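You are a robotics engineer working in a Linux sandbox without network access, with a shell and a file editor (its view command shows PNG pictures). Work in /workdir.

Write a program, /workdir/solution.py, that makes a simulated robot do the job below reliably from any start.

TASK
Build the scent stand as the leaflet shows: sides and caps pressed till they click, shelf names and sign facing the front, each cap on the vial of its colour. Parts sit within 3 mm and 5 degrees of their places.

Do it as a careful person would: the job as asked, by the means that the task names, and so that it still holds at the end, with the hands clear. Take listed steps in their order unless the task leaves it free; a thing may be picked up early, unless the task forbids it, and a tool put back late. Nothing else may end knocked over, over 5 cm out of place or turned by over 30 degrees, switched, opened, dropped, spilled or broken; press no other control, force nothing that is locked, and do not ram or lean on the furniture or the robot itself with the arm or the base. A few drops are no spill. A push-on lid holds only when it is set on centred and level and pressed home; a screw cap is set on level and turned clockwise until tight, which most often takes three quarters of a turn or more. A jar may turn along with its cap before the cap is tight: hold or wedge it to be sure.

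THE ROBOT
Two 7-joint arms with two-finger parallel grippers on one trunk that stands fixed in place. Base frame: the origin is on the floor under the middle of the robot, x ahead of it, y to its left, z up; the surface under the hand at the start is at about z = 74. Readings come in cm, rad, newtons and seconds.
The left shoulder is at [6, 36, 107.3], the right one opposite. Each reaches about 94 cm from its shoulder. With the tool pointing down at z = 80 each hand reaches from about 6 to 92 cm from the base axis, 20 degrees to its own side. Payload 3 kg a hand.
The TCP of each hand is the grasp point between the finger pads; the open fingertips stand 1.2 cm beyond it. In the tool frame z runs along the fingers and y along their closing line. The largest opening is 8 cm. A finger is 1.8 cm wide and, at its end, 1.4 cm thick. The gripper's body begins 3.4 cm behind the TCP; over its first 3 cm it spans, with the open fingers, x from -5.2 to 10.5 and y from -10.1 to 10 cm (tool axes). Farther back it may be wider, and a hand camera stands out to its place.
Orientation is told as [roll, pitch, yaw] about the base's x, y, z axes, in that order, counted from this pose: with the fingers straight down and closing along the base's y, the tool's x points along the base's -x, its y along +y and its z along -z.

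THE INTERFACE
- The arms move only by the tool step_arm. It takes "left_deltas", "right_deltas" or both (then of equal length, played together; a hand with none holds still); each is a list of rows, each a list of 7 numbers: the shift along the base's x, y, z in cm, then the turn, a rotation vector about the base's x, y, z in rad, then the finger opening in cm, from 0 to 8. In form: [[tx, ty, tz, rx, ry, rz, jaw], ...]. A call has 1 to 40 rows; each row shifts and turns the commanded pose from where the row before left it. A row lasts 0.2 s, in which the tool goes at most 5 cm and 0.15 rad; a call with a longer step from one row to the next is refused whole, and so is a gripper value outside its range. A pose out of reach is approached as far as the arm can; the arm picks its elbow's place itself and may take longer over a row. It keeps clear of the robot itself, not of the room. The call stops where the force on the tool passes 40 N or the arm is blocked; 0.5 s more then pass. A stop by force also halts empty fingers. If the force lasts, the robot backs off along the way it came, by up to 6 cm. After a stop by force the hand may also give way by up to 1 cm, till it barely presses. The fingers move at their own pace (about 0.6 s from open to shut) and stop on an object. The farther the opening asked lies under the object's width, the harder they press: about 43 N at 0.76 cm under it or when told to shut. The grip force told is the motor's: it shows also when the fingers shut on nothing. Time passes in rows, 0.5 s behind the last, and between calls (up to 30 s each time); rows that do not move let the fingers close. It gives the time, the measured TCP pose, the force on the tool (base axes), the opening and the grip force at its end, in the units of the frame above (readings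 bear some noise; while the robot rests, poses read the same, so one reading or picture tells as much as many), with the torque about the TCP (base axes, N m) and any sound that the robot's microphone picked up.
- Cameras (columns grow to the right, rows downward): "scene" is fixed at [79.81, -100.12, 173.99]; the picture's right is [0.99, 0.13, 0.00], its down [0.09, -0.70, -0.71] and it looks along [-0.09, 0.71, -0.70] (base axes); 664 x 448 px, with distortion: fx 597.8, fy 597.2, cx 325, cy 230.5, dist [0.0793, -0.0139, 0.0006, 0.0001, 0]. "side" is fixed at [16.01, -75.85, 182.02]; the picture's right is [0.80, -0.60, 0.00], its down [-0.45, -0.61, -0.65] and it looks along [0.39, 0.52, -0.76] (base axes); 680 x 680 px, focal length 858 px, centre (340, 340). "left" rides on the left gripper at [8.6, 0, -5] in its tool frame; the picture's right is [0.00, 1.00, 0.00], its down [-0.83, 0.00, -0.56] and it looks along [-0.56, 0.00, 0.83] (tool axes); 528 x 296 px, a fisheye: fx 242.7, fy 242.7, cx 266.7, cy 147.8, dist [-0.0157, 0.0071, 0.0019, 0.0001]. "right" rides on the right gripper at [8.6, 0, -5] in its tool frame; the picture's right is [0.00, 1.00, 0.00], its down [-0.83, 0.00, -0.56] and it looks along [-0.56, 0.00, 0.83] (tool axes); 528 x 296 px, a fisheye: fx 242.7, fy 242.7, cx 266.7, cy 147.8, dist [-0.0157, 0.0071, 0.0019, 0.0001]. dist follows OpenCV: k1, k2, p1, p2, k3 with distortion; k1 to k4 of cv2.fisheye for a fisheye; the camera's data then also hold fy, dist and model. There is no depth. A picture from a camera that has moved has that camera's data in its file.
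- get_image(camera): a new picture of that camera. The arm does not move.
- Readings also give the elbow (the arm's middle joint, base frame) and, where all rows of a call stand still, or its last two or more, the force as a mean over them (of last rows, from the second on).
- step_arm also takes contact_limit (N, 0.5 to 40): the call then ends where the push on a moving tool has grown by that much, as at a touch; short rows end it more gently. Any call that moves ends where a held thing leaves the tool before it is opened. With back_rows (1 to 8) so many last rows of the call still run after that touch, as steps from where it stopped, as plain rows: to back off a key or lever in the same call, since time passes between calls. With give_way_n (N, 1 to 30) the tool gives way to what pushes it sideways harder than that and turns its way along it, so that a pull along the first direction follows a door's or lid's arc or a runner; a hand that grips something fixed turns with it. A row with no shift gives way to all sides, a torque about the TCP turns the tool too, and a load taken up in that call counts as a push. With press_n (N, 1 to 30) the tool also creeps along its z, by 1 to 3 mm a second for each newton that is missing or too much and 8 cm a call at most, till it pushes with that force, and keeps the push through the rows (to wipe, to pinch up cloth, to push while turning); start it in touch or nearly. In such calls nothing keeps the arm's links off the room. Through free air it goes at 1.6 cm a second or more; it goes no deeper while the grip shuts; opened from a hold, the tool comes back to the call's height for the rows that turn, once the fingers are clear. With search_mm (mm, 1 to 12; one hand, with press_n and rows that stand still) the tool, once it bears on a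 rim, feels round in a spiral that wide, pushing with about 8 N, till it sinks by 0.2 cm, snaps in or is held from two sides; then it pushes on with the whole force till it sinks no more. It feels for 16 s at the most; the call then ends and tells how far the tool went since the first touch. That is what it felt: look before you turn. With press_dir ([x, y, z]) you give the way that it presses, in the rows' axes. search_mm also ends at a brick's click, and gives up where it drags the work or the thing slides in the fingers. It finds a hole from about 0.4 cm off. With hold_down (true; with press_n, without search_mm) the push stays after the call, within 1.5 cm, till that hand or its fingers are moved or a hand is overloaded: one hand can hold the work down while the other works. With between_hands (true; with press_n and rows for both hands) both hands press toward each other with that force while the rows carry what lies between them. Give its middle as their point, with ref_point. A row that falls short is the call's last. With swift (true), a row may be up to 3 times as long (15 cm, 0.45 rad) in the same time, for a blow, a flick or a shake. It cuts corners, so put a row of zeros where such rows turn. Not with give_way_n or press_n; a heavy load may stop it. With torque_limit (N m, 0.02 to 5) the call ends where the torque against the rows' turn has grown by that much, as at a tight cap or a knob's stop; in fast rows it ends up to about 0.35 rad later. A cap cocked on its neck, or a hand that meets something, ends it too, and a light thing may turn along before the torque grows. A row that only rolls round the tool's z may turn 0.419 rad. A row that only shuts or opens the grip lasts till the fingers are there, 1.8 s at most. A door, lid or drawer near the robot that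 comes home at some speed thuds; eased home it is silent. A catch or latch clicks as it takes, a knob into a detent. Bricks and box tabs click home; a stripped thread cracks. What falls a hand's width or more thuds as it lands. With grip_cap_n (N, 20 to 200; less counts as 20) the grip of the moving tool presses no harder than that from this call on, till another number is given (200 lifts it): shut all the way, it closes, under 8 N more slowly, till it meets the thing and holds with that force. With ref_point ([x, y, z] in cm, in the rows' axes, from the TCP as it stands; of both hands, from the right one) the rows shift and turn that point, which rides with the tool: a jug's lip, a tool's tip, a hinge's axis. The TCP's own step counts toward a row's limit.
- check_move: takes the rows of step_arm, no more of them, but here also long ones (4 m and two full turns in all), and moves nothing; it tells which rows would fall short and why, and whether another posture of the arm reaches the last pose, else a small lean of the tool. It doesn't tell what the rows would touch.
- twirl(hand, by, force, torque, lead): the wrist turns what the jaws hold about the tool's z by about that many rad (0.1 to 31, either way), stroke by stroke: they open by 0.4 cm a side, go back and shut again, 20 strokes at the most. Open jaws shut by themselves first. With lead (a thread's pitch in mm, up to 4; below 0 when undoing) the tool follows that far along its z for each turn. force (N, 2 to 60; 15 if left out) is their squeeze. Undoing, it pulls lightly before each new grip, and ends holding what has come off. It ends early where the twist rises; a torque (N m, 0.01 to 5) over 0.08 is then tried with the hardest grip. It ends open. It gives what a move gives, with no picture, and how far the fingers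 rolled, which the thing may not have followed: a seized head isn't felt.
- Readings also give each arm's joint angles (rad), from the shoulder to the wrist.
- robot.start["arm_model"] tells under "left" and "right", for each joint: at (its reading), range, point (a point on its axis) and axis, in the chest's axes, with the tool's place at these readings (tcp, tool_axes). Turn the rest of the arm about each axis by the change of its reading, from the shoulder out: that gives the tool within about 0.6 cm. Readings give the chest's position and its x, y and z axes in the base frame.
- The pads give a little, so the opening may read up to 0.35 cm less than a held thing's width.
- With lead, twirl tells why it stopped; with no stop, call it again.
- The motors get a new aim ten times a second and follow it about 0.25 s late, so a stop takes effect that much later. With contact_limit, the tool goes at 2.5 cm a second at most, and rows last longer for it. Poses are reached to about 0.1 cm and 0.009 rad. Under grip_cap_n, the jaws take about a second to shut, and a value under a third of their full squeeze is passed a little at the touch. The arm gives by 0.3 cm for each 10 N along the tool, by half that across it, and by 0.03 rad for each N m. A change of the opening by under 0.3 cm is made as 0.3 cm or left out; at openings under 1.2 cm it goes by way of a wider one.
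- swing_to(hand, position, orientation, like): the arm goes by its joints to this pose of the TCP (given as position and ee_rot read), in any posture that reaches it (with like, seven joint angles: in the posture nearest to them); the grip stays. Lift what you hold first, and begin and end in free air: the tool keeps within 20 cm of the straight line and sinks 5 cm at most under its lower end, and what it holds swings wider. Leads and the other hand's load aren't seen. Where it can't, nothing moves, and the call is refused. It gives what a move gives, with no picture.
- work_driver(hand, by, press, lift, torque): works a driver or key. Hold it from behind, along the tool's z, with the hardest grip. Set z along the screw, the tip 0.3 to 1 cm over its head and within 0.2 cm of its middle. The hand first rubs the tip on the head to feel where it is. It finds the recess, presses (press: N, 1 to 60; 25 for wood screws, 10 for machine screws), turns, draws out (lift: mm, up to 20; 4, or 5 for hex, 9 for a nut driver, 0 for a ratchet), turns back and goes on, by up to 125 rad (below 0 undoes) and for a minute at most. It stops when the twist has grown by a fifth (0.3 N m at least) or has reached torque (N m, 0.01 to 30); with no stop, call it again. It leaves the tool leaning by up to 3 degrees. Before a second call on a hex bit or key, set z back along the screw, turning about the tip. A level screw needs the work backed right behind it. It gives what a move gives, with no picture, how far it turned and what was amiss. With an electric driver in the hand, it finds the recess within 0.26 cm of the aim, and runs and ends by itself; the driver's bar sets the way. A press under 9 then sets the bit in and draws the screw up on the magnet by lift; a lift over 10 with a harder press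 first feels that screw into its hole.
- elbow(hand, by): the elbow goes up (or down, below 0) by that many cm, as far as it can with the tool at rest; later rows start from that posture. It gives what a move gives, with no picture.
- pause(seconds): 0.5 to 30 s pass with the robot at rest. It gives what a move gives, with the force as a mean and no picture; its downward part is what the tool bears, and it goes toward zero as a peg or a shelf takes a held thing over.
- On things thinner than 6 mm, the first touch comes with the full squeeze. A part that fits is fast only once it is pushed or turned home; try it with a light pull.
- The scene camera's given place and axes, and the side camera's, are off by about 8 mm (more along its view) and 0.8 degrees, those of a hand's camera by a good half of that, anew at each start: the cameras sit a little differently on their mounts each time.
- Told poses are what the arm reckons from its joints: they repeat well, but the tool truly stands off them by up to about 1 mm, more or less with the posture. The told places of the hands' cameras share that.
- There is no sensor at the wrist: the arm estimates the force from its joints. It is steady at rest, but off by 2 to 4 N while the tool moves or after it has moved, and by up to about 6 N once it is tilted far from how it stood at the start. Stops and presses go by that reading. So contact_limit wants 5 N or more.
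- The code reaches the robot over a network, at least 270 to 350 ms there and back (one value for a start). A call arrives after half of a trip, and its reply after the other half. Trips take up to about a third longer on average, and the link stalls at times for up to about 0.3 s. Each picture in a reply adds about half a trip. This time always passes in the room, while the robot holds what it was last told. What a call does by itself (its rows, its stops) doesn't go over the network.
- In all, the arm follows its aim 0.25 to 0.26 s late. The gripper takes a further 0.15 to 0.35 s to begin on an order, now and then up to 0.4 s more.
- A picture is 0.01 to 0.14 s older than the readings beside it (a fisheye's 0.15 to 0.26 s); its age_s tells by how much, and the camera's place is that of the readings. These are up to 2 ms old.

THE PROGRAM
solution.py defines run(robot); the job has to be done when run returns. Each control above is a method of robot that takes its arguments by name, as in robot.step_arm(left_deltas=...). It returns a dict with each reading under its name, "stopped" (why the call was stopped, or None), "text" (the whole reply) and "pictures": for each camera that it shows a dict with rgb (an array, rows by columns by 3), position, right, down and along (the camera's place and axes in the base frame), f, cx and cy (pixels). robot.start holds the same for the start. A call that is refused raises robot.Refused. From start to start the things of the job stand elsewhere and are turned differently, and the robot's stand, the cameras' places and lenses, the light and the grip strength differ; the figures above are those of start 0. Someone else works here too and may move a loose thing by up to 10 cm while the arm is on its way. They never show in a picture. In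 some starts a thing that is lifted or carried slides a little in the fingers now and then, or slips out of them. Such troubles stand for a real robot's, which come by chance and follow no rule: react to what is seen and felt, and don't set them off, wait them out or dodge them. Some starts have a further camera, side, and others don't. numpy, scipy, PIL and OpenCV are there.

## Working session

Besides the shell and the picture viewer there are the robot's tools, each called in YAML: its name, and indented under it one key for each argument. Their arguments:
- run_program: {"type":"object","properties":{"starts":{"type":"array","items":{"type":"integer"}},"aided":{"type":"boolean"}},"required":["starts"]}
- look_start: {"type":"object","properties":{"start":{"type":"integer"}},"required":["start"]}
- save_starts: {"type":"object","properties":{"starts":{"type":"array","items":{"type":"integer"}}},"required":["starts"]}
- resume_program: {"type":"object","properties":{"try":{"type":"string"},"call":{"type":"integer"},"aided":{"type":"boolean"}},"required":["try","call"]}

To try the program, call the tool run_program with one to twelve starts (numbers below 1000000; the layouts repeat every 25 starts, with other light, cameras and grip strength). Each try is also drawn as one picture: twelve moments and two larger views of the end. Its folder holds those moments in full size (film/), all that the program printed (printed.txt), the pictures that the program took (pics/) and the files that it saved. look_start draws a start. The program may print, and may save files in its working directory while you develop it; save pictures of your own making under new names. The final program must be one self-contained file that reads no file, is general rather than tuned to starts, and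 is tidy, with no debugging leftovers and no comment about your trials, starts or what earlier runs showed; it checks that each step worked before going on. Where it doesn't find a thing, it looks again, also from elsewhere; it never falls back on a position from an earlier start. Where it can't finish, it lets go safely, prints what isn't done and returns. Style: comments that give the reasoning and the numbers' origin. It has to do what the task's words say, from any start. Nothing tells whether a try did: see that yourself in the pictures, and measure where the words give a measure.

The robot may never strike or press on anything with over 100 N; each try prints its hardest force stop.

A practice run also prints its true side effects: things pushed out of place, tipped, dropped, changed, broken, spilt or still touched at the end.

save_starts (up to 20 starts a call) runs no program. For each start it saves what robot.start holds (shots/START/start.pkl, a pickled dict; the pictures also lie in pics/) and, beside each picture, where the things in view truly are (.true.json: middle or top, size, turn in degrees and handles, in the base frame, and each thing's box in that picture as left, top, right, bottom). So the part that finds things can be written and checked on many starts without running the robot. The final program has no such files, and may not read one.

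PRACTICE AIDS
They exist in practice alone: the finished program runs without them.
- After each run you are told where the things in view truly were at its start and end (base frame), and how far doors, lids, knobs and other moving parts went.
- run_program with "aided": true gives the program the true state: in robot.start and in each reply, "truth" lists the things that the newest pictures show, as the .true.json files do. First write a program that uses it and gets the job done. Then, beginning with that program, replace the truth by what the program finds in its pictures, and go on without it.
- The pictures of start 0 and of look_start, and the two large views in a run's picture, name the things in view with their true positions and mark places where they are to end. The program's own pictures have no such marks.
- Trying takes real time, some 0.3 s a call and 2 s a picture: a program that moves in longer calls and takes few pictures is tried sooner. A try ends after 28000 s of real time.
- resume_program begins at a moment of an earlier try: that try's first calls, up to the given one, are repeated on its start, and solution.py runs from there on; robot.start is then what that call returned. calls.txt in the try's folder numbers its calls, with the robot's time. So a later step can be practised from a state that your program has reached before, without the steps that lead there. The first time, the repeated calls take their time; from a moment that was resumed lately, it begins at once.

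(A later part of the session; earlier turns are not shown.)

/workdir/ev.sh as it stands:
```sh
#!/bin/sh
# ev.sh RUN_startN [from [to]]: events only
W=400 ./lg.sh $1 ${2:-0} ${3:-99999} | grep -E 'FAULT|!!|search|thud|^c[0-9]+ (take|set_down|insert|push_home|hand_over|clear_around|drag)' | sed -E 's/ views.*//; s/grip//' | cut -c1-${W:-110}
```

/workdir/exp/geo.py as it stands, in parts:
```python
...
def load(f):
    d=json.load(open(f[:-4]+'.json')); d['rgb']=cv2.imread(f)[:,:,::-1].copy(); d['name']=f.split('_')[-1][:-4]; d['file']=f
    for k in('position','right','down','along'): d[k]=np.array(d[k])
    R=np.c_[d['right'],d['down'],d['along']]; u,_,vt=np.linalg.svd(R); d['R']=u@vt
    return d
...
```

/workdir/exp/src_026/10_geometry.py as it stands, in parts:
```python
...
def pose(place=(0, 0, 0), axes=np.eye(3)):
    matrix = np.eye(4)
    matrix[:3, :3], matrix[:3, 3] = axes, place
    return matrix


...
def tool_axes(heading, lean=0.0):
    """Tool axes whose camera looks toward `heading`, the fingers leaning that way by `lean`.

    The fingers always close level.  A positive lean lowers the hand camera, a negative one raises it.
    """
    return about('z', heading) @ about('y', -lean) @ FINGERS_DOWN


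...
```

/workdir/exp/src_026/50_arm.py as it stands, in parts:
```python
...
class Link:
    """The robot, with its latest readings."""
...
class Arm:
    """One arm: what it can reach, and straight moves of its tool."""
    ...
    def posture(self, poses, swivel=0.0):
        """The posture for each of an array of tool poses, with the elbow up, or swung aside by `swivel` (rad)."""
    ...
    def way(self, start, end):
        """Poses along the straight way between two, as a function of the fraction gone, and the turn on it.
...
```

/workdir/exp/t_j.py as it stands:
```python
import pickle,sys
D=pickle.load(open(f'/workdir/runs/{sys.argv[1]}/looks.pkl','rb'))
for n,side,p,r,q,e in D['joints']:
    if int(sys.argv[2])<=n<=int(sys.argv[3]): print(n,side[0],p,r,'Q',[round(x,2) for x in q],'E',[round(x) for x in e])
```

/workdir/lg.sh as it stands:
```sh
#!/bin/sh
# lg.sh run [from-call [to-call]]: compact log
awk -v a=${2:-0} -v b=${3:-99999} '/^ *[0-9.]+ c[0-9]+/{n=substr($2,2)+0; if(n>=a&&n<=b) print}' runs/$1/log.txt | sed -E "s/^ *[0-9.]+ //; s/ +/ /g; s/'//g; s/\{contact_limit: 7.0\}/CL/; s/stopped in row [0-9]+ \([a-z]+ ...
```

```bash
cd /workdir && python exp/t_j.py 028_start80 1 135; python - <<'E'
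import pickle
s=pickle.load(open('shots/5/start.pkl','rb'))
import numpy as np
for k,v in s['arm_model']['left'].items(): print(k,v)
E
cat exp/t_swivel.py | head -60
```

```text
1 l [57.95, 68.03, 111.93] [0.0, 0.0, 0.0] Q [-0.2, 0.17, -0.38, 1.74, 0.07, 1.25, -0.6] E [18, 42, 137]
2 r [56.16, -21.92, 110.1] [-0.002, 0.382, -0.002] Q [-0.41, 0.17, 0.7, 1.78, -0.0, 1.6, 0.3] E [19, -36, 137]
4 r [49.12, -3.59, 100.2] [0.0, -0.136, -0.176] Q [-0.2, 0.03, 0.86, 2.26, -0.17, 0.78, 0.96] E [13, -31, 139]
6 r [66.1, -1.63, 99.72] [-0.002, 0.138, -1.306] Q [-0.04, 0.59, 0.65, 1.58, -0.24, 1.06, 1.95] E [29, -32, 130]
8 r [64.9, -33.94, 102.64] [0.005, 0.037, 1.225] Q [-0.96, 0.36, 1.1, 1.94, -0.39, 1.09, -0.92] E [20, -44, 136]
10 r [72.89, -10.09, 105.13] [-0.002, 0.206, 2.876] Q [-0.41, 0.77, 1.12, 1.48, -0.89, 1.23, -2.05] E [32, -39, 128]
12 r [57.98, -68.04, 112.1] [0.0, 0.002, 0.002] Q [-1.43, 0.27, 0.98, 1.73, -0.24, 1.27, -0.4] E [15, -48, 136]
13 l [55.91, 21.92, 109.88] [0.001, 0.382, 0.001] Q [0.22, 0.13, 0.02, 1.79, 0.09, 1.6, 0.23] E [18, 33, 138]
15 l [49.04, 3.75, 100.11] [-0.005, -0.139, 0.178] Q [0.44, 0.01, 0.23, 2.27, -0.15, 0.77, 0.94] E [13, 31, 139]
17 l [65.98, 1.61, 99.71] [0.007, 0.143, 1.307] Q [0.4, 0.49, 0.11, 1.58, 0.1, 1.04, 1.75] E [26, 27, 131]
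19 l [64.87, 34.08, 102.64] [0.002, 0.03, -1.227] Q [-0.11, 0.17, 0.16, 1.97, -0.07, 1.02, -1.15] E [20, 36, 137]
21 l [72.95, 10.01, 105.19] [-0.002, 0.206, -2.88] Q [0.07, 0.49, 0.4, 1.52, -0.37, 1.03, -2.29] E [27, 31, 132]
23 l [57.94, 68.01, 112.12] [-0.005, 0.0, 0.0] Q [-0.43, 0.16, -0.13, 1.73, 0.03, 1.25, -0.57] E [18, 42, 137]
24 r [68.79, -6.65, 87.64] [-0.002, 0.435, -0.002] Q [-0.02, 1.13, 0.79, 1.0, -0.48, 1.61, 0.62] E [37, -31, 116]
26 r [63.44, -2.09, 87.61] [0.005, 0.438, 1.747] Q [0.0, 0.94, 0.88, 1.48, -1.05, 1.45, -0.62] E [35, -30, 122]
28 r [61.95, -10.5, 87.6] [0.0, 0.431, -2.1] Q [-0.01, 0.44, 0.44, 2.2, 0.4, 0.22, 2.09] E [26, -33, 133]
30 r [57.96, -68.04, 112.08] [0.002, 0.005, 0.005] Q [-0.55, 0.16, 0.0, 1.73, -0.0, 1.25, -0.56] E [17, -43, 137]
31 l [65.13, -1.52, 87.33] [0.002, -0.346, -1.74] Q [0.15, 0.7, 0.41, 1.7, 0.11, 0.69, -1.35] E [31, 29, 127]
33 l [67.43, -3.57, 87.62] [0.0, 0.436, 0.698] Q [0.48, 0.92, 0.0, 1.16, 0.42, 1.26, 1.0] E [33, 22, 120]
35 l [65.8, -7.91, 88.38] [0.002, -0.084, 2.443] Q [0.28, 0.96, 0.55, 1.18, -0.48, 1.21, -3.0] E [34, 23, 120]
37 l [57.97, 68.0, 111.81] [-0.005, -0.004, 0.004] Q [-0.47, 0.16, -0.09, 1.74, 0.02, 1.24, -0.56] E [18, 43, 137]
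38 r [82.57, -9.43, 84.12] [-0.005, -0.283, 0.274] Q [0.21, 1.01, 0.18, 1.2, -0.27, 0.67, 0.2] E [36, -28, 117]
40 r [82.56, -9.63, 82.27] [0.003, -0.276, 0.272] Q [0.21, 1.04, 0.18, 1.19, -0.26, 0.66, 0.19] E [36, -28, 116]
41 r [82.5, -9.55, 76.52] [0.0, -0.283, 0.279] Q [0.22, 1.16, 0.17, 1.13, -0.27, 0.59, 0.19] E [37, -28, 113]
42 r [82.56, -9.53, 76.85] [-0.002, -0.288, 0.28] Q [0.22, 1.15, 0.16, 1.13, -0.27, 0.59, 0.19] E [37, -28, 113]
43 r [82.4, -9.59, 78.92] [-0.001, -0.286, 0.277] Q [0.22, 1.1, 0.17, 1.17, -0.27, 0.6, 0.2] E [37, -28, 114]
45 r [40.24, -2.41, 85.09] [-0.001, -0.28, -3.138] Q [-0.31, 0.53, 1.01, 2.31, -0.37, 0.81, -2.17] E [27, -35, 132]
46 r [40.24, -2.4, 85.1] [-0.001, -0.28, -3.14] Q [-0.0, 0.36, 0.71, 2.32, -0.08, 0.76, -2.38] E [23, -31, 135]
48 r [40.11, -2.43, 79.72] [-0.003, -0.281, -3.14] Q [0.09, 0.5, 0.6, 2.31, -0.17, 0.65, -2.33] E [27, -30, 132]
49 r [40.16, -2.47, 76.87] [-0.003, -0.281, -3.14] Q [0.12, 0.57, 0.56, 2.29, -0.22, 0.6, -2.31] E [28, -29, 130]
50 r [40.16, -2.49, 76.87] [-0.003, -0.281, -3.14] Q [0.12, 0.57, 0.56, 2.29, -0.22, 0.6, -2.31] E [28, -29, 130]
51 r [40.14, -2.51, 82.84] [-0.003, -0.281, -3.14] Q [0.04, 0.42, 0.67, 2.32, -0.12, 0.71, -2.36] E [24, -30, 134]
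53 r [85.63, -27.43, 89.25] [0.002, -0.26, 0.403] Q [0.11, 0.89, -0.02, 1.25, 0.14, 0.76, -0.39] E [35, -33, 121]
55 r [85.49, -27.52, 84.0] [0.002, -0.258, 0.405] Q [0.1, 0.97, -0.01, 1.24, 0.14, 0.69, -0.4] E [37, -33, 118]
56 r [85.55, -27.5, 78.0] [0.002, -0.258, 0.405] Q [0.1, 1.09, -0.0, 1.18, 0.14, 0.62, -0.41] E [38, -33, 114]
57 r [85.51, -27.51, 78.03] [0.002, -0.258, 0.405] Q [0.1, 1.09, -0.0, 1.19, 0.14, 0.62, -0.41] E [38, -33, 115]
58 r [85.49, -27.49, 80.53] [0.002, -0.258, 0.405] Q [0.1, 1.04, -0.0, 1.22, 0.14, 0.65, -0.41] E [37, -33, 116]
60 r [47.5, 14.91, 86.52] [0.0, -0.264, 2.356] Q [0.39, 0.65, 0.5, 1.81, -0.05, 0.74, -1.52] E [28, -23, 128]
61 r [47.5, 14.94, 86.54] [-0.001, -0.264, 2.356] Q [0.42, 0.64, 0.46, 1.8, -0.01, 0.74, -1.55] E [27, -22, 128]
63 r [47.59, 14.88, 81.09] [-0.001, -0.264, 2.354] Q [0.45, 0.74, 0.43, 1.79, -0.04, 0.66, -1.55] E [29, -21, 125]
64 r [47.65, 14.97, 78.03] [0.0, -0.264, 2.354] Q [0.46, 0.81, 0.41, 1.76, -0.06, 0.62, -1.55] E [30, -20, 124]
65 r [47.59, 14.9, 78.04] [0.0, -0.264, 2.354] Q [0.46, 0.81, 0.41, 1.77, -0.06, 0.61, -1.55] E [30, -21, 124]
66 r [47.67, 14.89, 84.03] [0.0, -0.264, 2.354] Q [0.42, 0.69, 0.46, 1.8, -0.03, 0.7, -1.55] E [28, -22, 127]
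68 r [57.96, -68.11, 112.05] [0.009, 0.0, 0.005] Q [-0.39, 0.17, -0.18, 1.73, 0.04, 1.25, -0.58] E [18, -42, 137]
69 l [69.11, 39.15, 97.61] [-0.388, 0.169, 1.854] Q [-1.37, 1.21, 1.55, 2.07, -1.51, 1.03, -3.64] E [20, 63, 118]
70 l [69.12, 39.11, 97.66] [-0.388, 0.169, 1.854] Q [-1.37, 1.15, 1.52, 2.07, -1.47, 0.98, -3.64] E [20, 63, 120]
71 l [69.1, 39.12, 97.68] [-0.388, 0.169, 1.854] Q [-1.37, 1.15, 1.52, 2.07, -1.47, 0.98, -3.64] E [20, 63, 120]
72 l [69.12, 39.1, 99.34] [-0.388, 0.169, 1.854] Q [-1.37, 1.3, 1.63, 2.06, -1.55, 1.15, -3.65] E [20, 64, 116]
73 r [58.02, -67.99, 112.0] [0.0, 0.005, -0.002] Q [-0.53, 0.17, -0.02, 1.73, 0.0, 1.25, -0.55] E [17, -43, 137]
74 l [57.99, 67.93, 111.98] [0.0, 0.0, 0.002] Q [-0.65, 0.16, 0.11, 1.74, -0.02, 1.24, -0.54] E [17, 43, 137]
75 l [68.9, 26.36, 100.87] [0.0, 0.171, -0.003] Q [-0.14, 0.44, 0.34, 1.62, -0.12, 1.28, 0.22] E [27, 36, 132]
77 l [73.92, 27.23, 100.85] [0.0, 0.174, -2.794] Q [-0.46, 0.5, 0.71, 1.72, -0.5, 0.93, -2.35] E [27, 40, 132]
79 l [70.98, 29.82, 100.56] [0.001, 0.443, 1.75] Q [-0.19, 0.35, 0.21, 1.82, 0.45, 0.94, 1.49] E [24, 38, 134]
81 l [72.25, 22.67, 100.51] [0.0, 0.435, -1.396] Q [0.0, 0.62, 0.41, 1.39, -0.61, 1.46, -0.87] E [30, 33, 129]
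83 l [71.14, 26.79, 103.01] [0.0, 0.18, -0.349] Q [-0.14, 0.51, 0.38, 1.46, -0.21, 1.38, -0.08] E [28, 36, 131]
85 l [76.18, 26.19, 103.18] [-0.001, 0.173, 3.14] Q [-0.5, 0.58, 0.81, 1.59, -0.53, 1.01, -2.71] E [28, 42, 131]
87 l [73.22, 23.51, 103.26] [0.002, 0.168, 1.4] Q [0.01, 0.46, 0.16, 1.54, 0.1, 1.15, 1.51] E [27, 35, 132]
89 l [74.01, 25.17, 94.9] [-0.258, 0.346, 2.23] Q [-0.7, 0.65, 0.9, 1.92, -0.9, 0.49, -3.28] E [28, 46, 129]
90 l [74.13, 25.31, 93.97] [-0.459, 0.129, 1.629] Q [-0.97, 1.12, 1.34, 1.89, -1.54, 0.86, -3.65] E [29, 56, 119]
91 l [74.11, 25.35, 94.07] [-0.457, 0.129, 1.629] Q [-0.97, 1.11, 1.34, 1.89, -1.53, 0.86, -3.65] E [29, 56, 120]
92 l [74.11, 25.34, 94.07] [-0.457, 0.129, 1.629] Q [-0.97, 1.11, 1.34, 1.89, -1.53, 0.86, -3.65] E [29, 56, 120]
93 l [74.16, 25.39, 94.58] [-0.457, 0.129, 1.637] Q [-0.98, 1.14, 1.37, 1.89, -1.55, 0.89, -3.64] E [29, 56, 119]
94 r [58.02, -67.96, 112.02] [0.0, 0.005, -0.004] Q [-0.53, 0.16, -0.03, 1.73, 0.0, 1.25, -0.55] E [17, -43, 137]
95 l [58.01, 67.93, 111.99] [0.002, 0.003, 0.002] Q [-0.64, 0.16, 0.1, 1.73, -0.02, 1.25, -0.54] E [17, 43, 137]
96 l [68.88, 26.46, 100.86] [-0.002, 0.173, 0.002] Q [-0.14, 0.44, 0.33, 1.62, -0.11, 1.28, 0.22] E [27, 36, 132]
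98 l [73.95, 27.18, 100.8] [0.002, 0.175, -2.792] Q [-0.46, 0.5, 0.71, 1.72, -0.5, 0.93, -2.35] E [27, 40, 132]
100 l [70.94, 29.81, 100.83] [-0.002, 0.438, 1.742] Q [-0.2, 0.35, 0.23, 1.82, 0.44, 0.95, 1.5] E [24, 38, 134]
102 l [72.18, 22.86, 100.59] [-0.002, 0.436, -1.398] Q [-0.01, 0.62, 0.43, 1.39, -0.61, 1.46, -0.87] E [30, 33, 129]
104 l [71.21, 27.06, 102.93] [0.004, 0.173, -0.348] Q [-0.13, 0.5, 0.35, 1.47, -0.2, 1.37, -0.09] E [28, 36, 131]
106 l [76.05, 26.18, 103.02] [0.002, 0.169, -3.138] Q [-0.52, 0.58, 0.82, 1.6, -0.53, 1.0, -2.7] E [28, 42, 131]
108 l [73.13, 23.6, 103.04] [0.004, 0.178, 1.4] Q [-0.01, 0.46, 0.18, 1.55, 0.11, 1.15, 1.51] E [27, 35, 132]
110 l [73.9, 25.11, 94.65] [-0.26, 0.345, 2.229] Q [-0.69, 0.64, 0.89, 1.93, -0.9, 0.48, -3.28] E [28, 46, 129]
111 l [73.89, 25.27, 93.63] [-0.459, 0.131, 1.627] Q [-0.99, 1.17, 1.37, 1.9, -1.59, 0.9, -3.64] E [29, 56, 118]
112 l [73.91, 25.27, 93.74] [-0.459, 0.131, 1.627] Q [-0.98, 1.11, 1.33, 1.9, -1.54, 0.85, -3.64] E [29, 56, 119]
113 l [73.9, 25.26, 93.74] [-0.459, 0.131, 1.627] Q [-0.97, 1.11, 1.33, 1.9, -1.54, 0.85, -3.64] E [29, 56, 119]
114 l [73.88, 25.27, 94.22] [-0.459, 0.131, 1.627] Q [-0.99, 1.14, 1.36, 1.9, -1.55, 0.88, -3.65] E [29, 56, 119]
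115 r [58.0, -67.97, 112.03] [0.0, 0.005, -0.004] Q [-0.52, 0.16, -0.03, 1.73, 0.0, 1.25, -0.55] E [17, -43, 137]
116 l [58.01, 68.02, 112.07] [-0.002, -0.004, 0.005] Q [-0.69, 0.16, 0.15, 1.73, -0.02, 1.24, -0.53] E [17, 44, 137]
117 l [68.89, 26.37, 100.83] [0.002, 0.176, 0.001] Q [-0.16, 0.45, 0.37, 1.61, -0.13, 1.29, 0.24] E [27, 36, 132]
119 l [73.88, 27.28, 100.84] [0.0, 0.171, -2.794] Q [-0.46, 0.5, 0.71, 1.72, -0.5, 0.94, -2.36] E [27, 40, 132]
121 l [70.95, 29.89, 100.52] [0.0, 0.438, 1.747] Q [-0.19, 0.35, 0.21, 1.82, 0.45, 0.94, 1.49] E [25, 38, 134]
123 l [72.15, 22.68, 100.49] [0.003, 0.436, -1.395] Q [-0.01, 0.62, 0.42, 1.4, -0.61, 1.45, -0.86] E [30, 33, 129]
125 l [71.22, 26.98, 103.01] [-0.004, 0.176, -0.345] Q [-0.13, 0.51, 0.35, 1.46, -0.19, 1.38, -0.1] E [28, 36, 131]
127 l [76.0, 26.1, 102.97] [0.0, 0.171, 3.14] Q [-0.52, 0.58, 0.82, 1.6, -0.53, 1.0, -2.7] E [28, 42, 131]
129 l [73.08, 23.47, 102.94] [-0.002, 0.177, 1.396] Q [-0.0, 0.46, 0.18, 1.56, 0.11, 1.14, 1.51] E [27, 35, 132]
131 l [73.89, 25.08, 94.73] [-0.26, 0.342, 2.227] Q [-0.7, 0.65, 0.9, 1.92, -0.91, 0.5, -3.27] E [28, 46, 129]
132 l [73.9, 25.14, 93.74] [-0.461, 0.133, 1.623] Q [-0.98, 1.14, 1.35, 1.9, -1.56, 0.87, -3.64] E [29, 56, 119]
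133 l [73.83, 25.03, 93.83] [-0.461, 0.133, 1.623] Q [-0.97, 1.09, 1.32, 1.9, -1.52, 0.83, -3.64] E [29, 55, 120]
134 l [73.89, 25.17, 93.85] [-0.461, 0.133, 1.623] Q [-0.98, 1.13, 1.34, 1.9, -1.55, 0.86, -3.64] E [29, 56, 119]
135 l [73.96, 25.24, 94.19] [-0.461, 0.133, 1.623] Q [-0.98, 1.12, 1.35, 1.9, -1.54, 0.86, -3.65] E [29, 56, 119]
at [0.30212, 0.16842, 0.06091, 1.84691, -0.01082, 1.12644, 0.36792]
range [[-2.86234, 2.86234], [-1.72788, 1.72788], [-2.86234, 2.86234], [0.10472, 3.03687], [-2.86234, 2.86234], [-0.57596, 3.12414], [-3.64774, 2.07694]]
point [[6.0, 36.0, 0.0], [6.0, 36.0, 0.0], [11.06, 34.42, 31.15], [18.66, 31.53, 29.77], [54.36, 17.9, 20.71], [54.36, 17.9, 20.71], [62.58, 14.74, 10.01]]
axis [[0.0, 0.0, -1.0], [0.2976, 0.9547, 0.0], [-0.1601, 0.0499, -0.9858], [0.3544, 0.9351, -0.0102], [-0.8427, 0.3241, 0.4299], [0.3587, 0.9334, -0.0004], [0.0002, 0.0004, 1.0]]
slides [False, False, False, False, False, False, False]
tcp [62.57, 14.73, 0.01]
tool_axes [[-1.0, -0.001, 0.0002], [-0.001, 1.0, -0.0004], [-0.0002, -0.0004, -1.0]]
from exp.runs import *
allsw=[]
for run in sys.argv[1:]:
    D=pickle.load(open(f'{run}/looks.pkl','rb')); ck=sorted(glob.glob(f'{run}/ck*.pkl'))
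    class R: Refused=Exception; start=pickle.load(open(ck[0],'rb'))['start']
    link=Link(R); arms={k:Arm(link,k) for k in('left','right')}; out=[]
    for n,side,p,r,q,e in D['joints']:
        arm=arms[side]; T=pose(p,Rotation.from_euler('xyz',r).as_matrix()@FINGERS_DOWN); w=arm.posture(T).forearm[:3,3]
        o=unit(w-arm.shoulder); up=unit(UP-o*o[2]); be=np.cross(up,o); d=np.array(e)-arm.shoulder
        sw=np.degrees(np.arctan2(d@be,d@up))*arm.sign; allsw.append(sw)
        if abs(sw)>30: out.append('%d%s:%.0f'%(n,side[0],sw))
    print(run[5:],len(D['joints']),' '.join(out)[:420])
print(np.percentile(allsw,[0,1,5,25,50,75,95,99,100]).round(0))
print(np.array(R.start['arm_model']['right']['range']),np.array(R.start['arm_model']['left']['range']))
```

```bash
cd /workdir && cat exp/runs.py exp/stuck.py; cat > exp/t_way.py <<'E'
from exp.runs import *
run='runs/028_start80'
ck=sorted(glob.glob(f'{run}/ck*.pkl'))
class R: Refused=Exception; start=pickle.load(open(ck[0],'rb'))['start']
link=Link(R); arm=Arm(link,'left')
print(arm.roll_range, arm.fore_skew, arm.hand_offset, arm.hand_length)
for z in (82.4,88.4,93,98):
    goal=pose((71.8,26.3,z),tool_axes(-7,35))
    at,ang=arm.way(arm.parking,goal)
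    P=arm.posture(np.array([at(f) for f in np.linspace(0,1,9)]))
    print(z,ang,P.roll.round(2),P.crook.round(2))
E
python -m exp.t_way
```

```text
from exp.lib import *
import json,os
from PIL import Image
def load_run(run):
    """views of a traced run by call number; view.L has the beliefs at that look"""
    s=int(run.split('start')[1]); D=pickle.load(open(f'/workdir/runs/{run}/looks.pkl','rb')); views={}
    ck=sorted(glob.glob(f'/workdir/runs/{run}/ck*.pkl'))
    class R: Refused=Exception; start=pickle.load(open(ck[0],'rb'))['start'] if ck else FakeRobot(s).start
    link=Link(R); arms={k:Arm(link,k) for k in('left','right')}
    files=sorted((f for f in glob.glob(f'/workdir/runs/{run}/pics/*.png') if not os.path.basename(f).startswith('000')),key=lambda f:int(os.path.basename(f).split('_')[0]))
    files=files[len(files)-len(D['looks']):]
    for (n,L),f in zip(D['looks'].items(),files):
        j=json.load(open(f[:-4]+'.json')); j['rgb']=np.array(Image.open(f).convert('RGB')); a=arms[L['side']]; assert L['side'] in f
        a.mount=inverse(a.told_mount)@L['mount']; v=View(a,j,L['tool'],L['opening']); v.L=L; v.number=n; views[n]=v
    return arms,views,D
def kit_at(v):
    kit=kit_dict()
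    for k,p in v.L['poses'].items(): kit[k].pose=p.copy(); kit[k].mounted=k in v.L['mounted']
    if v.L['load']: kit[v.L['load']].pose=v.tool@v.L['hold']
    return kit,[t for t in kit.values() if t.pose is not None]
from exp.runs import *
def job_at(run,n):
    """a Job with the beliefs at look n"""
    arms,V,D=load_run(run); v=V[n]; kit,things=kit_at(v)
    j=Job.__new__(Job); j.arms=[arms['right'],arms['left']]; j.board=kit['board']; j.rack=kit['rack']; j.parts=[t for k,t in kit.items() if k not in('board','rack')]
    j.room=Room([x for k,x in V.items() if k<23]); j.room.clutter=D['clutter']; j.planner=Planner(j.arms,j.room); return j,kit,V
def hl(T): return 'h%.0f l%.0f'%(heading_of(np.cross(T[:3,1],UP)),np.degrees(np.arcsin(np.clip(-T[2,0],-1,1))))
def show(p): return p and '%s %.2f %s > %s grip%s goal%s'%(p.arm.side,p.score,hl(p.pick),hl(p.place),p.grip.tool[:3,3].round(1),p.goal[:3,3].round())
if __name__=='__main__':
    j,kit,V=job_at(sys.argv[1],int(sys.argv[2]))
    for name in sys.argv[3:]:
        t=kit[name]
        if t.pose is None: t.pose=[v for k,v in V.items() if k<int(sys.argv[2]) and name in v.L['poses']][-1].L['poses'][name]
    for name in sys.argv[3:]:
        t=kit[name]; others=j.things(t); grips,st=j.planner.picks(t,others); print(name,t.middle.round(1),t.pose[:3,:3].round(2).tolist(),len(grips))
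        for k in np.argsort(-st.scores.max(axis=0))[:5] if grips else []: a=st.scores[:,k].argmax(); print('  ',j.arms[a].side,'%.2f'%st.scores[a,k],hl(st.tools[a,k]),grips[k].tool[:3,3].round(1),st.tools[a,k][:3,3].round(1))
        print('  as it lies',show(j.planner.staging(t,others,grips,st,t.pose[:3,:3])) if grips else None)
        p,f=j.best_plan(t); print('  best',show(p),f.__name__)
        j.carry_out=lambda part,plan,f: print('  aside',show(plan),plan.goal[2,:3].round(1)); t0=time.time(); j.set_aside(t); print('  %.0fs'%(time.time()-t0))
[-2.0761714  3.6485086] 0.21181050249196418 8.797189345384579 20.700415
82.4 0.6229627539483926 [0.55 0.51 0.48 0.45 0.43 0.43 0.94 2.87 3.17] [0.95 0.89 0.79 0.65 0.48 0.29 0.14 0.33 0.22]
88.4 0.6229627539483926 [0.55 0.51 0.47 0.44 0.4  0.37 0.37 1.35 3.23] [0.95 0.9  0.81 0.69 0.54 0.37 0.19 0.19 0.31]
93 0.6229627539483926 [0.55 0.51 0.47 0.43 0.39 0.34 0.29 0.48 3.58] [0.95 0.9  0.83 0.72 0.59 0.43 0.27 0.11 0.38]
98 0.6229627539483926 [ 0.55  0.51  0.47  0.42  0.38  0.32  0.25  0.15 -0.76] [0.95 0.91 0.84 0.75 0.64 0.5  0.35 0.2  0.14]
```

```bash
cd /workdir && ./ev.sh 028_start81 | cut -c1-200 | tail -70
```

```text
c36 take left side left 1.00 h5 l-5 > h77 l-5 [0 7.8 12.4][47 10 76]
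c43 insert left 1.00 h5 l-5 > h77 l-5 [0 7.8 12.4][47 10 76]
c44 FAULT left side .25 [52.1 40.0 90.0]
c48 !! insert the left side slipped out of the fingers
c59 search left side .76 [53.3 45.7 82.2] up[.5 0 .9]
c66 search left side .73 [53.3 45.7 82.2] up[.5 0 .9]
c66 take left side left .60 h-86 l-27 > h0 l-55 [.9 7.8 11.1][38 10 75]
c75 set_down left .60 h-86 l-27 > h0 l-55 [.9 7.8 11.1][38 10 75]
c91 search left side .68 [37.5 10.0 81.9] up[0 0 1.0]
c97 search left side .68 [37.5 10.0 81.9] up[0 0 1.0]
c97 take left side left 1.00 h-90 l-40 > h-103 l-40 [0 2.7 6.8][47 10 76]
c105 insert left 1.00 h-90 l-40 > h-103 l-40 [0 2.7 6.8][47 10 76]
c116 take right side left 1.00 h5 l-5 > h77 l-5 [0 7.8 12.4][64 6 76]
c123 insert left 1.00 h5 l-5 > h77 l-5 [0 7.8 12.4][64 6 76]
c133 push_home right side
c142 take brown shelf left 1.00 h-7 l-5 > h-13 l-5 [.1 0 1.6][54 2 78]
c150 insert left 1.00 h-7 l-5 > h-13 l-5 [.1 0 1.6][54 2 78]
c160 take pink shelf right .80 h5 l4 > h180 l4 [8.1 -.1 2.2][30 2 74]
c168 set_down right .80 h5 l4 > h180 l4 [8.1 -.1 2.2][30 2 74]
c169 FAULT pink shelf .20 [72.6 7.6 89.6]
c170 r [73.59 -.55 90.80] F [-.9 -.6 0] open 6.84 heard: thud
c173 !! set_down the pink shelf slipped out of the fingers
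c185 search pink shelf .75 [72.1 7.5 75.8] up[0 .4 .9]
c194 search pink shelf .73 [72.1 7.5 75.7] up[0 -.4 -.9]
c194 clear_around pink shelf
c194 take cream shelf left .80 h90 l-16 > h-0 l-16 [0 .2 2.4][30 8 74]
c202 set_down left .80 h90 l-16 > h-0 l-16 [0 .2 2.4][30 8 74]
c209 clear_around pink shelf
c209 take sign right .80 h-176 l15 > h0 l15 [0 .0 3.6][50 30 74]
c218 set_down right .80 h-176 l15 > h0 l15 [0 .0 3.6][50 30 74]
c219 FAULT sign .19 [68.2 -8.7 90.9]
c220 r [68.16 -8.70 92.51] F [.3 -.9 -1.6] open 3.0 heard: thud
c223 !! set_down the sign slipped out of the fingers
c234 search sign .79 [66.7 -9.9 74.9] up[0 -1.0 0]
c241 search sign .78 [66.8 -9.9 74.9] up[0 -1.0 0]
c241 search blue cap .87 [67.9 -16.7 74.9] up[0 0 1.0]
c248 search blue cap .78 [68.0 -16.8 74.9] up[0 0 1.0]
c248 search blue vial .63 [61.5 -14.2 76.9] up[0 0 1.0]
c256 search blue vial .60 [61.5 -14.3 76.9] up[0 0 1.0]
c256 clear_around pink shelf
c256 !! clear_around no hand can get at the pink shelf
c268 search pink shelf .76 [72.1 7.5 75.7] up[0 .4 .9]
c276 search pink shelf .78 [72.1 7.5 75.7] up[0 -.4 .9]
c276 clear_around pink shelf
c276 !! clear_around no hand can get at the pink shelf
c288 search pink shelf .76 [72.2 7.5 75.8] up[0 .4 .9]
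c296 search pink shelf .76 [72.1 7.5 75.7] up[0 .4 .9]
c298 clear_around pink shelf
c298 !! clear_around no hand can get at the pink shelf
c310 search pink shelf .74 [72.1 7.5 75.8] up[0 -.4 .9]
c318 search pink shelf .77 [72.1 7.5 75.7] up[0 -.4 .9]
c320 clear_around pink shelf
c320 !! clear_around no hand can get at the pink shelf
c332 search pink shelf .76 [72.1 7.4 75.7] up[0 .4 .9]
c340 search pink shelf .77 [72.1 7.5 75.7] up[0 -.4 .9]
c342 clear_around pink shelf
c342 !! clear_around no hand can get at the pink shelf
c354 search pink shelf .76 [72.2 7.5 75.7] up[0 -.4 .9]
c362 search pink shelf .77 [72.1 7.5 75.7] up[0 -.4 .9]
c362 clear_around pink shelf
c362 !! clear_around no hand can get at the pink shelf
c374 search pink shelf .76 [72.2 7.5 75.8] up[0 .4 .9]
c382 search pink shelf .77 [72.1 7.5 75.8] up[0 -.4 .9]
c382 clear_around pink shelf
c382 !! clear_around no hand can get at the pink shelf
```

```bash
cd /workdir && ./ev.sh 028_start83 | cut -c1-200 | tail -90
```

```text
c36 take pink shelf right .76 h-1 l20 > h180 l20 [8.1 -.3 2.4][45 8 74]
c44 set_down right .76 h-1 l20 > h180 l20 [8.1 -.3 2.4][45 8 74]
c45 FAULT pink shelf .16 [85.7 -2.7 89.2]
c49 !! set_down the pink shelf slipped out of the fingers
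c63 search pink shelf .91 [85.5 -2.6 74.9] up[0 0 1.0]
c71 search pink shelf .90 [85.5 -2.6 74.9] up[0 .0 1.0]
c74 take pink shelf right .65 h-3 l20 > h180 l20 [8.1 -.3 2.4][45 8 74]
c82 set_down right .65 h-3 l20 > h180 l20 [8.1 -.3 2.4][45 8 74]
c90 take sign right .78 h-8 l-5 > h90 l-5 [0 .0 3.6][52 2 74]
c98 set_down right .78 h-8 l-5 > h90 l-5 [0 .0 3.6][52 2 74]
c99 FAULT sign .30 [71.8 -14.8 84.6]
c103 !! set_down the sign slipped out of the fingers
c116 search sign .70 [72.9 -18.0 74.9] up[0 -1.0 0]
c122 search sign .71 [73.0 -18.1 74.9] up[0 -1.0 0]
c122 take sign right .40 h176 l5 > h86 l5 [3.1 .8 2.1][55 -0 75]
c130 set_down right .40 h176 l5 > h86 l5 [3.1 .8 2.1][55 -0 75]
c147 search sign .86 [52.5 0 74.9] up[0 -1.0 0]
c155 search sign .77 [52.5 .1 74.9] up[0 -1.0 0]
c155 take left side left 1.00 h17 l5 > h4 l5 [0 7.8 12.4][69 6 76]
c163 insert left 1.00 h17 l5 > h4 l5 [0 7.8 12.4][69 6 76]
c164 FAULT left side .16 [64.8 32.5 90.1]
c168 !! insert the left side slipped out of the fingers
c179 search left side .77 [82.7 38.2 82.7] up[0 -1.0 0]
c185 search left side .72 [82.6 38.1 82.7] up[0 -1.0 0]
c185 take left side left 1.00 h-162 l-15 > h98 l-55 [0 -7.5 .9][49 5 111]
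c193 hand_over left 1.00 h-162 l-15 > h98 l-55 [0 -7.5 .9][49 5 111]
c201 set_down right .20 h98 l45 > h90 l-5 [0 2.6 7.1][62 -28 75]
c219 search left side .73 [62.5 -27.5 81.9] up[0 0 1.0]
c226 search left side .71 [62.5 -27.5 81.9] up[0 0 1.0]
c226 take left side right .60 h90 l-30 > h-176 l-30 [0 2.7 6.8][69 6 76]
c234 insert right .60 h90 l-30 > h-176 l-30 [0 2.7 6.8][69 6 76]
c236 !! insert the left side has shifted in the fingers
c237 set_down right .80 h-176 l-30 > h0 l-30 [0 2.5 7.1][70 -18 75]
c256 take left side right .83 h180 l30 > h4 l30 [0 2.7 6.8][69 6 76]
c265 insert right .83 h180 l30 > h4 l30 [0 2.7 6.8][69 6 76]
c276 take right side left .63 h17 l5 > h4 l5 [0 -2.4 3.8][70 -11 76]
c284 insert left .63 h17 l5 > h4 l5 [0 -2.4 3.8][70 -11 76]
c285 FAULT right side .06 [64.6 38.1 88.3]
c289 !! insert the right side slipped out of the fingers
c300 search right side .67 [63.3 38.3 83.0] up[0 .1 1.0]
c306 search right side .66 [63.2 38.3 83.0] up[0 .1 1.0]
c306 take right side left 1.00 h-163 l-1 > h-90 l5 [0 7.8 12.4][62 -25 75]
c313 set_down left 1.00 h-163 l-1 > h-90 l5 [0 7.8 12.4][62 -25 75]
c320 take right side right 1.00 h90 l10 > h4 l10 [0 -2.4 3.8][70 -11 76]
c329 insert right 1.00 h90 l10 > h4 l10 [0 -2.4 3.8][70 -11 76]
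c339 take brown shelf left 1.00 h-92 l0 > h-176 l0 [0 .0 2.2][63 -3 78]
c347 insert left 1.00 h-92 l0 > h-176 l0 [0 .0 2.2][63 -3 78]
c348 FAULT brown shelf .26 [77.1 17.6 87.7]
c349 l [77.18 17.62 88.91] F [-1.3 -1.6 -.7] open 6.53 heard: thud
c352 !! insert the brown shelf slipped out of the fingers
c363 search brown shelf .71 [76.6 17.9 75.8] up[0 .4 -.9]
c369 search brown shelf .72 [76.6 17.9 75.8] up[0 .4 .9]
c371 clear_around brown shelf
c371 take cream shelf left .80 h-90 l4 > h180 l4 [0 .1 2.2][40 -20 74]
c379 set_down left .80 h-90 l4 > h180 l4 [0 .1 2.2][40 -20 74]
c387 clear_around brown shelf
c387 !! clear_around no hand can get at the brown shelf
c398 search brown shelf .77 [76.7 18.9 74.9] up[0 0 1.0]
c404 search brown shelf .80 [76.7 18.8 74.9] up[0 0 1.0]
c407 take brown shelf left .80 h1 l0 > h-86 l0 [0 .0 1.5][63 -3 78]
c415 insert left .80 h1 l0 > h-86 l0 [0 .0 1.5][63 -3 78]
c425 !! insert the brown shelf does not sit in its place
c437 search brown shelf .59 [63.1 -3.2 78.6] up[0 .0 -1.0]
c444 search brown shelf .70 [63.1 -3.2 78.5] up[0 .0 -1.0]
c444 take pink shelf right .92 h91 l-15 > h-86 l-15 [.2 0 1.6][68 -3 81]
c452 insert right .92 h91 l-15 > h-86 l-15 [.2 0 1.6][68 -3 81]
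c463 take cream shelf left .80 h-90 l-0 > h-86 l0 [0 .0 1.5][74 -2 84]
c472 insert left .80 h-90 l-0 > h-86 l0 [0 .0 1.5][74 -2 84]
c482 clear_around sign
c482 take purple cap left 1.00 h-117 l-10 > h-30 l-10 [.1 0 1.5][42 -2 74]
c489 set_down left 1.00 h-117 l-10 > h-30 l-10 [.1 0 1.5][42 -2 74]
c496 clear_around sign
c496 take purple cap left 1.00 h150 l10 > h150 l10 [-.1 0 1.5][42 -10 74]
c504 set_down left 1.00 h150 l10 > h150 l10 [-.1 0 1.5][42 -10 74]
c512 clear_around sign
c512 take purple cap left 1.00 h-105 l-10 > h-30 l-10 [.1 0 1.5][42 -2 74]
c519 set_down left 1.00 h-105 l-10 > h-30 l-10 [.1 0 1.5][42 -2 74]
c526 clear_around sign
c526 take purple cap left 1.00 h150 l10 > h150 l10 [-.1 0 1.5][42 -10 74]
c534 set_down left 1.00 h150 l10 > h150 l10 [-.1 0 1.5][42 -10 74]
c541 clear_around sign
c541 take purple cap left 1.00 h-105 l-10 > h-60 l-10 [.1 0 1.5][42 -0 74]
c548 set_down left 1.00 h-105 l-10 > h-60 l-10 [.1 0 1.5][42 -0 74]
c555 clear_around sign
c555 take purple cap left 1.00 h-60 l-10 > h0 l-10 [.1 0 1.5][42 -8 74]
c562 set_down left 1.00 h-60 l-10 > h0 l-10 [.1 0 1.5][42 -8 74]
c569 clear_around sign
c569 take purple cap left 1.00 h-0 l-10 > h-60 l-10 [.1 0 1.5][42 -0 74]
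c576 set_down left 1.00 h-0 l-10 > h-60 l-10 [.1 0 1.5][42 -0 74]
```

```bash
cd /workdir && W=220 ./lg.sh 028_start83 404 446; ls runs/028_start83 | head -5; ls runs/028_start83/film; ls runs/028_start83/*.png
```

```text
c404 search brown shelf .80 [76.7 18.8 74.9] up[0 0 1.0] views [396, 398, 400, 402, 404]
c407 checks rack .90/.17
c407 marks {brown shelf: [-1.0, .0, -.9, .0, -1.0, -1.3, -.9, 1.6]}
c407 take brown shelf left .80 h1 l0 > h-86 l0 grip[0 .0 1.5][63 -3 78]
c410 fit 410 brown shelf [-.06 0 .06] [0 0 0] s.81/.78 n189
c412 l CL [76.58 18.85 75.45] F [-.4 -1.4 -1.7] open 6.11 
c413 l [76.57 18.86 75.47] F [-.4 -1.5 -1.7] open 4.78 
c415 held 415 brown shelf [0 0 0] [0 0 0] s.70
c415 insert left .80 h1 l0 > h-86 l0 grip[0 .0 1.5][63 -3 78]
c417 l {hand: left, by: np.float64(32.65633629175202)} [63.07 -3.05 86.27] F [.3 -.3 -3.3] open 4.78 
c418 held 418 brown shelf [0 .00 0] [0 0 0] s.52
c418 fit 418 board+ [.09 -.11 .05] [-.1 0 -.1] s.93/.93 n166
c420 l CL [63.12 -3.11 79.12] F [-.6 -.6 -3.0] open 4.78 
c421 l {P8, gw2} [63.13 -3.12 79.08] F [.5 -1.0 6.4] open 4.78 
c422 l [63.13 -3.11 79.08] F [-.2 -1.4 -2.3] open 6.08 
c423 l relax [63.14 -3.10 79.18] F [-1.0 -1.6 -2.1] open 6.08 
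c425 fit 425 board+ [-.03 .02 0] [.1 -.1 0] s.81/.76 n309
c425 fit 425 brown shelf [-.05 .07 .25] [1.5 -.7 0] s.76/.63 n139
c425 !! insert the brown shelf does not sit in its place
c425 recover
c427 r relax [58.03 -68.04 112.02] F [-1.1 -.3 .4] open 8.01 
c428 l relax [58.00 68.00 112.02] F [-.7 .3 -.8] open 6.08 
c428 review 
c437 fit 437 board+ [-.06 .07 0] [0 -.1 0] s.70/.66 n2095
c437 seek brown shelf 
c437 search brown shelf .59 [63.1 -3.2 78.6] up[0 .0 -1.0] views [430, 433, 435, 437]
c444 search brown shelf .70 [63.1 -3.2 78.5] up[0 .0 -1.0] views [435, 437, 439, 442, 444]
c444 checks green cap .88/.03, purple cap .90/.05, red cap .88/.08, sign .81/.09, pink shelf .91/.33
c444 marks {brown shelf: [-1.5, .0, 1.6, 0]}
c444 take pink shelf right .92 h91 l-15 > h-86 l-15 grip[.2 0 1.6][68 -3 81]
c446 r {hand: right, by: np.float64(32.6618156262018)} [45.09 7.82 82.33] F [-.6 -.2 1.0] open 6.11 
calls.txt
ck155.pkl
ck185.pkl
ck226.pkl
ck256.pkl
00_0s.png
01_43s.png
02_114s.png
03_181s.png
04_289s.png
05_408s.png
06_521s.png
07_741s.png
08_1036s.png
09_1361s.png
10_1526s.png
11_1749s.png
runs/028_start83/film.png
```

```bash
cd /workdir && ls runs/028_start83/*.jpg | tr '\n' ' ' | cut -c1-1500; cat exp/t_crop.py; python -m exp.t_crop 028_start83 63 -3 78.5 14 v/c1.png 425 430 433 435 437 439 442 444
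```

```text
runs/028_start83/fit039.jpg runs/028_start83/fit063.jpg runs/028_start83/fit077.jpg runs/028_start83/fit090.jpg runs/028_start83/fit093.jpg runs/028_start83/fit116.jpg runs/028_start83/fit125.jpg runs/028_start83/fit137.jpg runs/028_start83/fit147.jpg runs/028_start83/fit158.jpg runs/028_start83/fit188.jpg runs/028_start83/fit209.jpg runs/028_start83/fit229.jpg runs/028_start83/fit244.jpg runs/028_start83/fit256.jpg runs/028_start83/fit260.jpg runs/028_start83/fit268.jpg runs/028_start83/fit276.jpg runs/028_start83/fit279.jpg runs/028_start83/fit308.jpg runs/028_start83/fit320.jpg runs/028_start83/fit324.jpg runs/028_start83/fit331.jpg runs/028_start83/fit339.jpg runs/028_start83/fit342.jpg runs/028_start83/fit363.jpg runs/028_start83/fit374.jpg runs/028_start83/fit387.jpg runs/028_start83/fit398.jpg runs/028_start83/fit410.jpg runs/028_start83/fit418.jpg runs/028_start83/fit425.jpg runs/028_start83/fit437.jpg runs/028_start83/fit447.jpg runs/028_start83/fit454.jpg runs/028_start83/fit456.jpg runs/028_start83/fit463.jpg runs/028_start83/fit467.jpg runs/028_start83/fit474.jpg runs/028_start83/fit482.jpg runs/028_start83/fit484.jpg runs/028_start83/fit496.jpg runs/028_start83/fit499.jpg runs/028_start83/fit512.jpg runs/028_start83/fit514.jpg runs/028_start83/fit526.jpg runs/028_start83/fit529.jpg runs/028_start83/fit541.jpg runs/028_start83/fit543.jpg runs/028_start83/fit555.jpg runs/028_start83/fit557.jpg runs/028_start83/fit569.jpg runs/028_start83/fit571.jpg runs/028_start83
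from exp.runs import *
# t_crop run x y z half out n n n
run=sys.argv[1]; P=np.array([float(v) for v in sys.argv[2:5]]); half=float(sys.argv[5]); arms,V,D=load_run(run); tiles=[]
for n in map(int,sys.argv[7:]):
    v=V[n]; u=v.project(P); r=half*243/np.linalg.norm(v.camera[:3,3]-P)
    M=np.array([[120/r,0,120-u[0]*120/r],[0,120/r,120-u[1]*120/r]]); im=cv2.warpAffine(v.rgb,M,(240,240),flags=cv2.INTER_CUBIC)
    cv2.putText(im,str(n),(3,14),0,.5,(255,255,0),1); tiles.append(im)
while len(tiles)%6 and len(tiles)>6: tiles.append(tiles[0]*0)
save(sys.argv[6],np.vstack([np.hstack(tiles[k:k+6]) for k in range(0,len(tiles),6)]))
```

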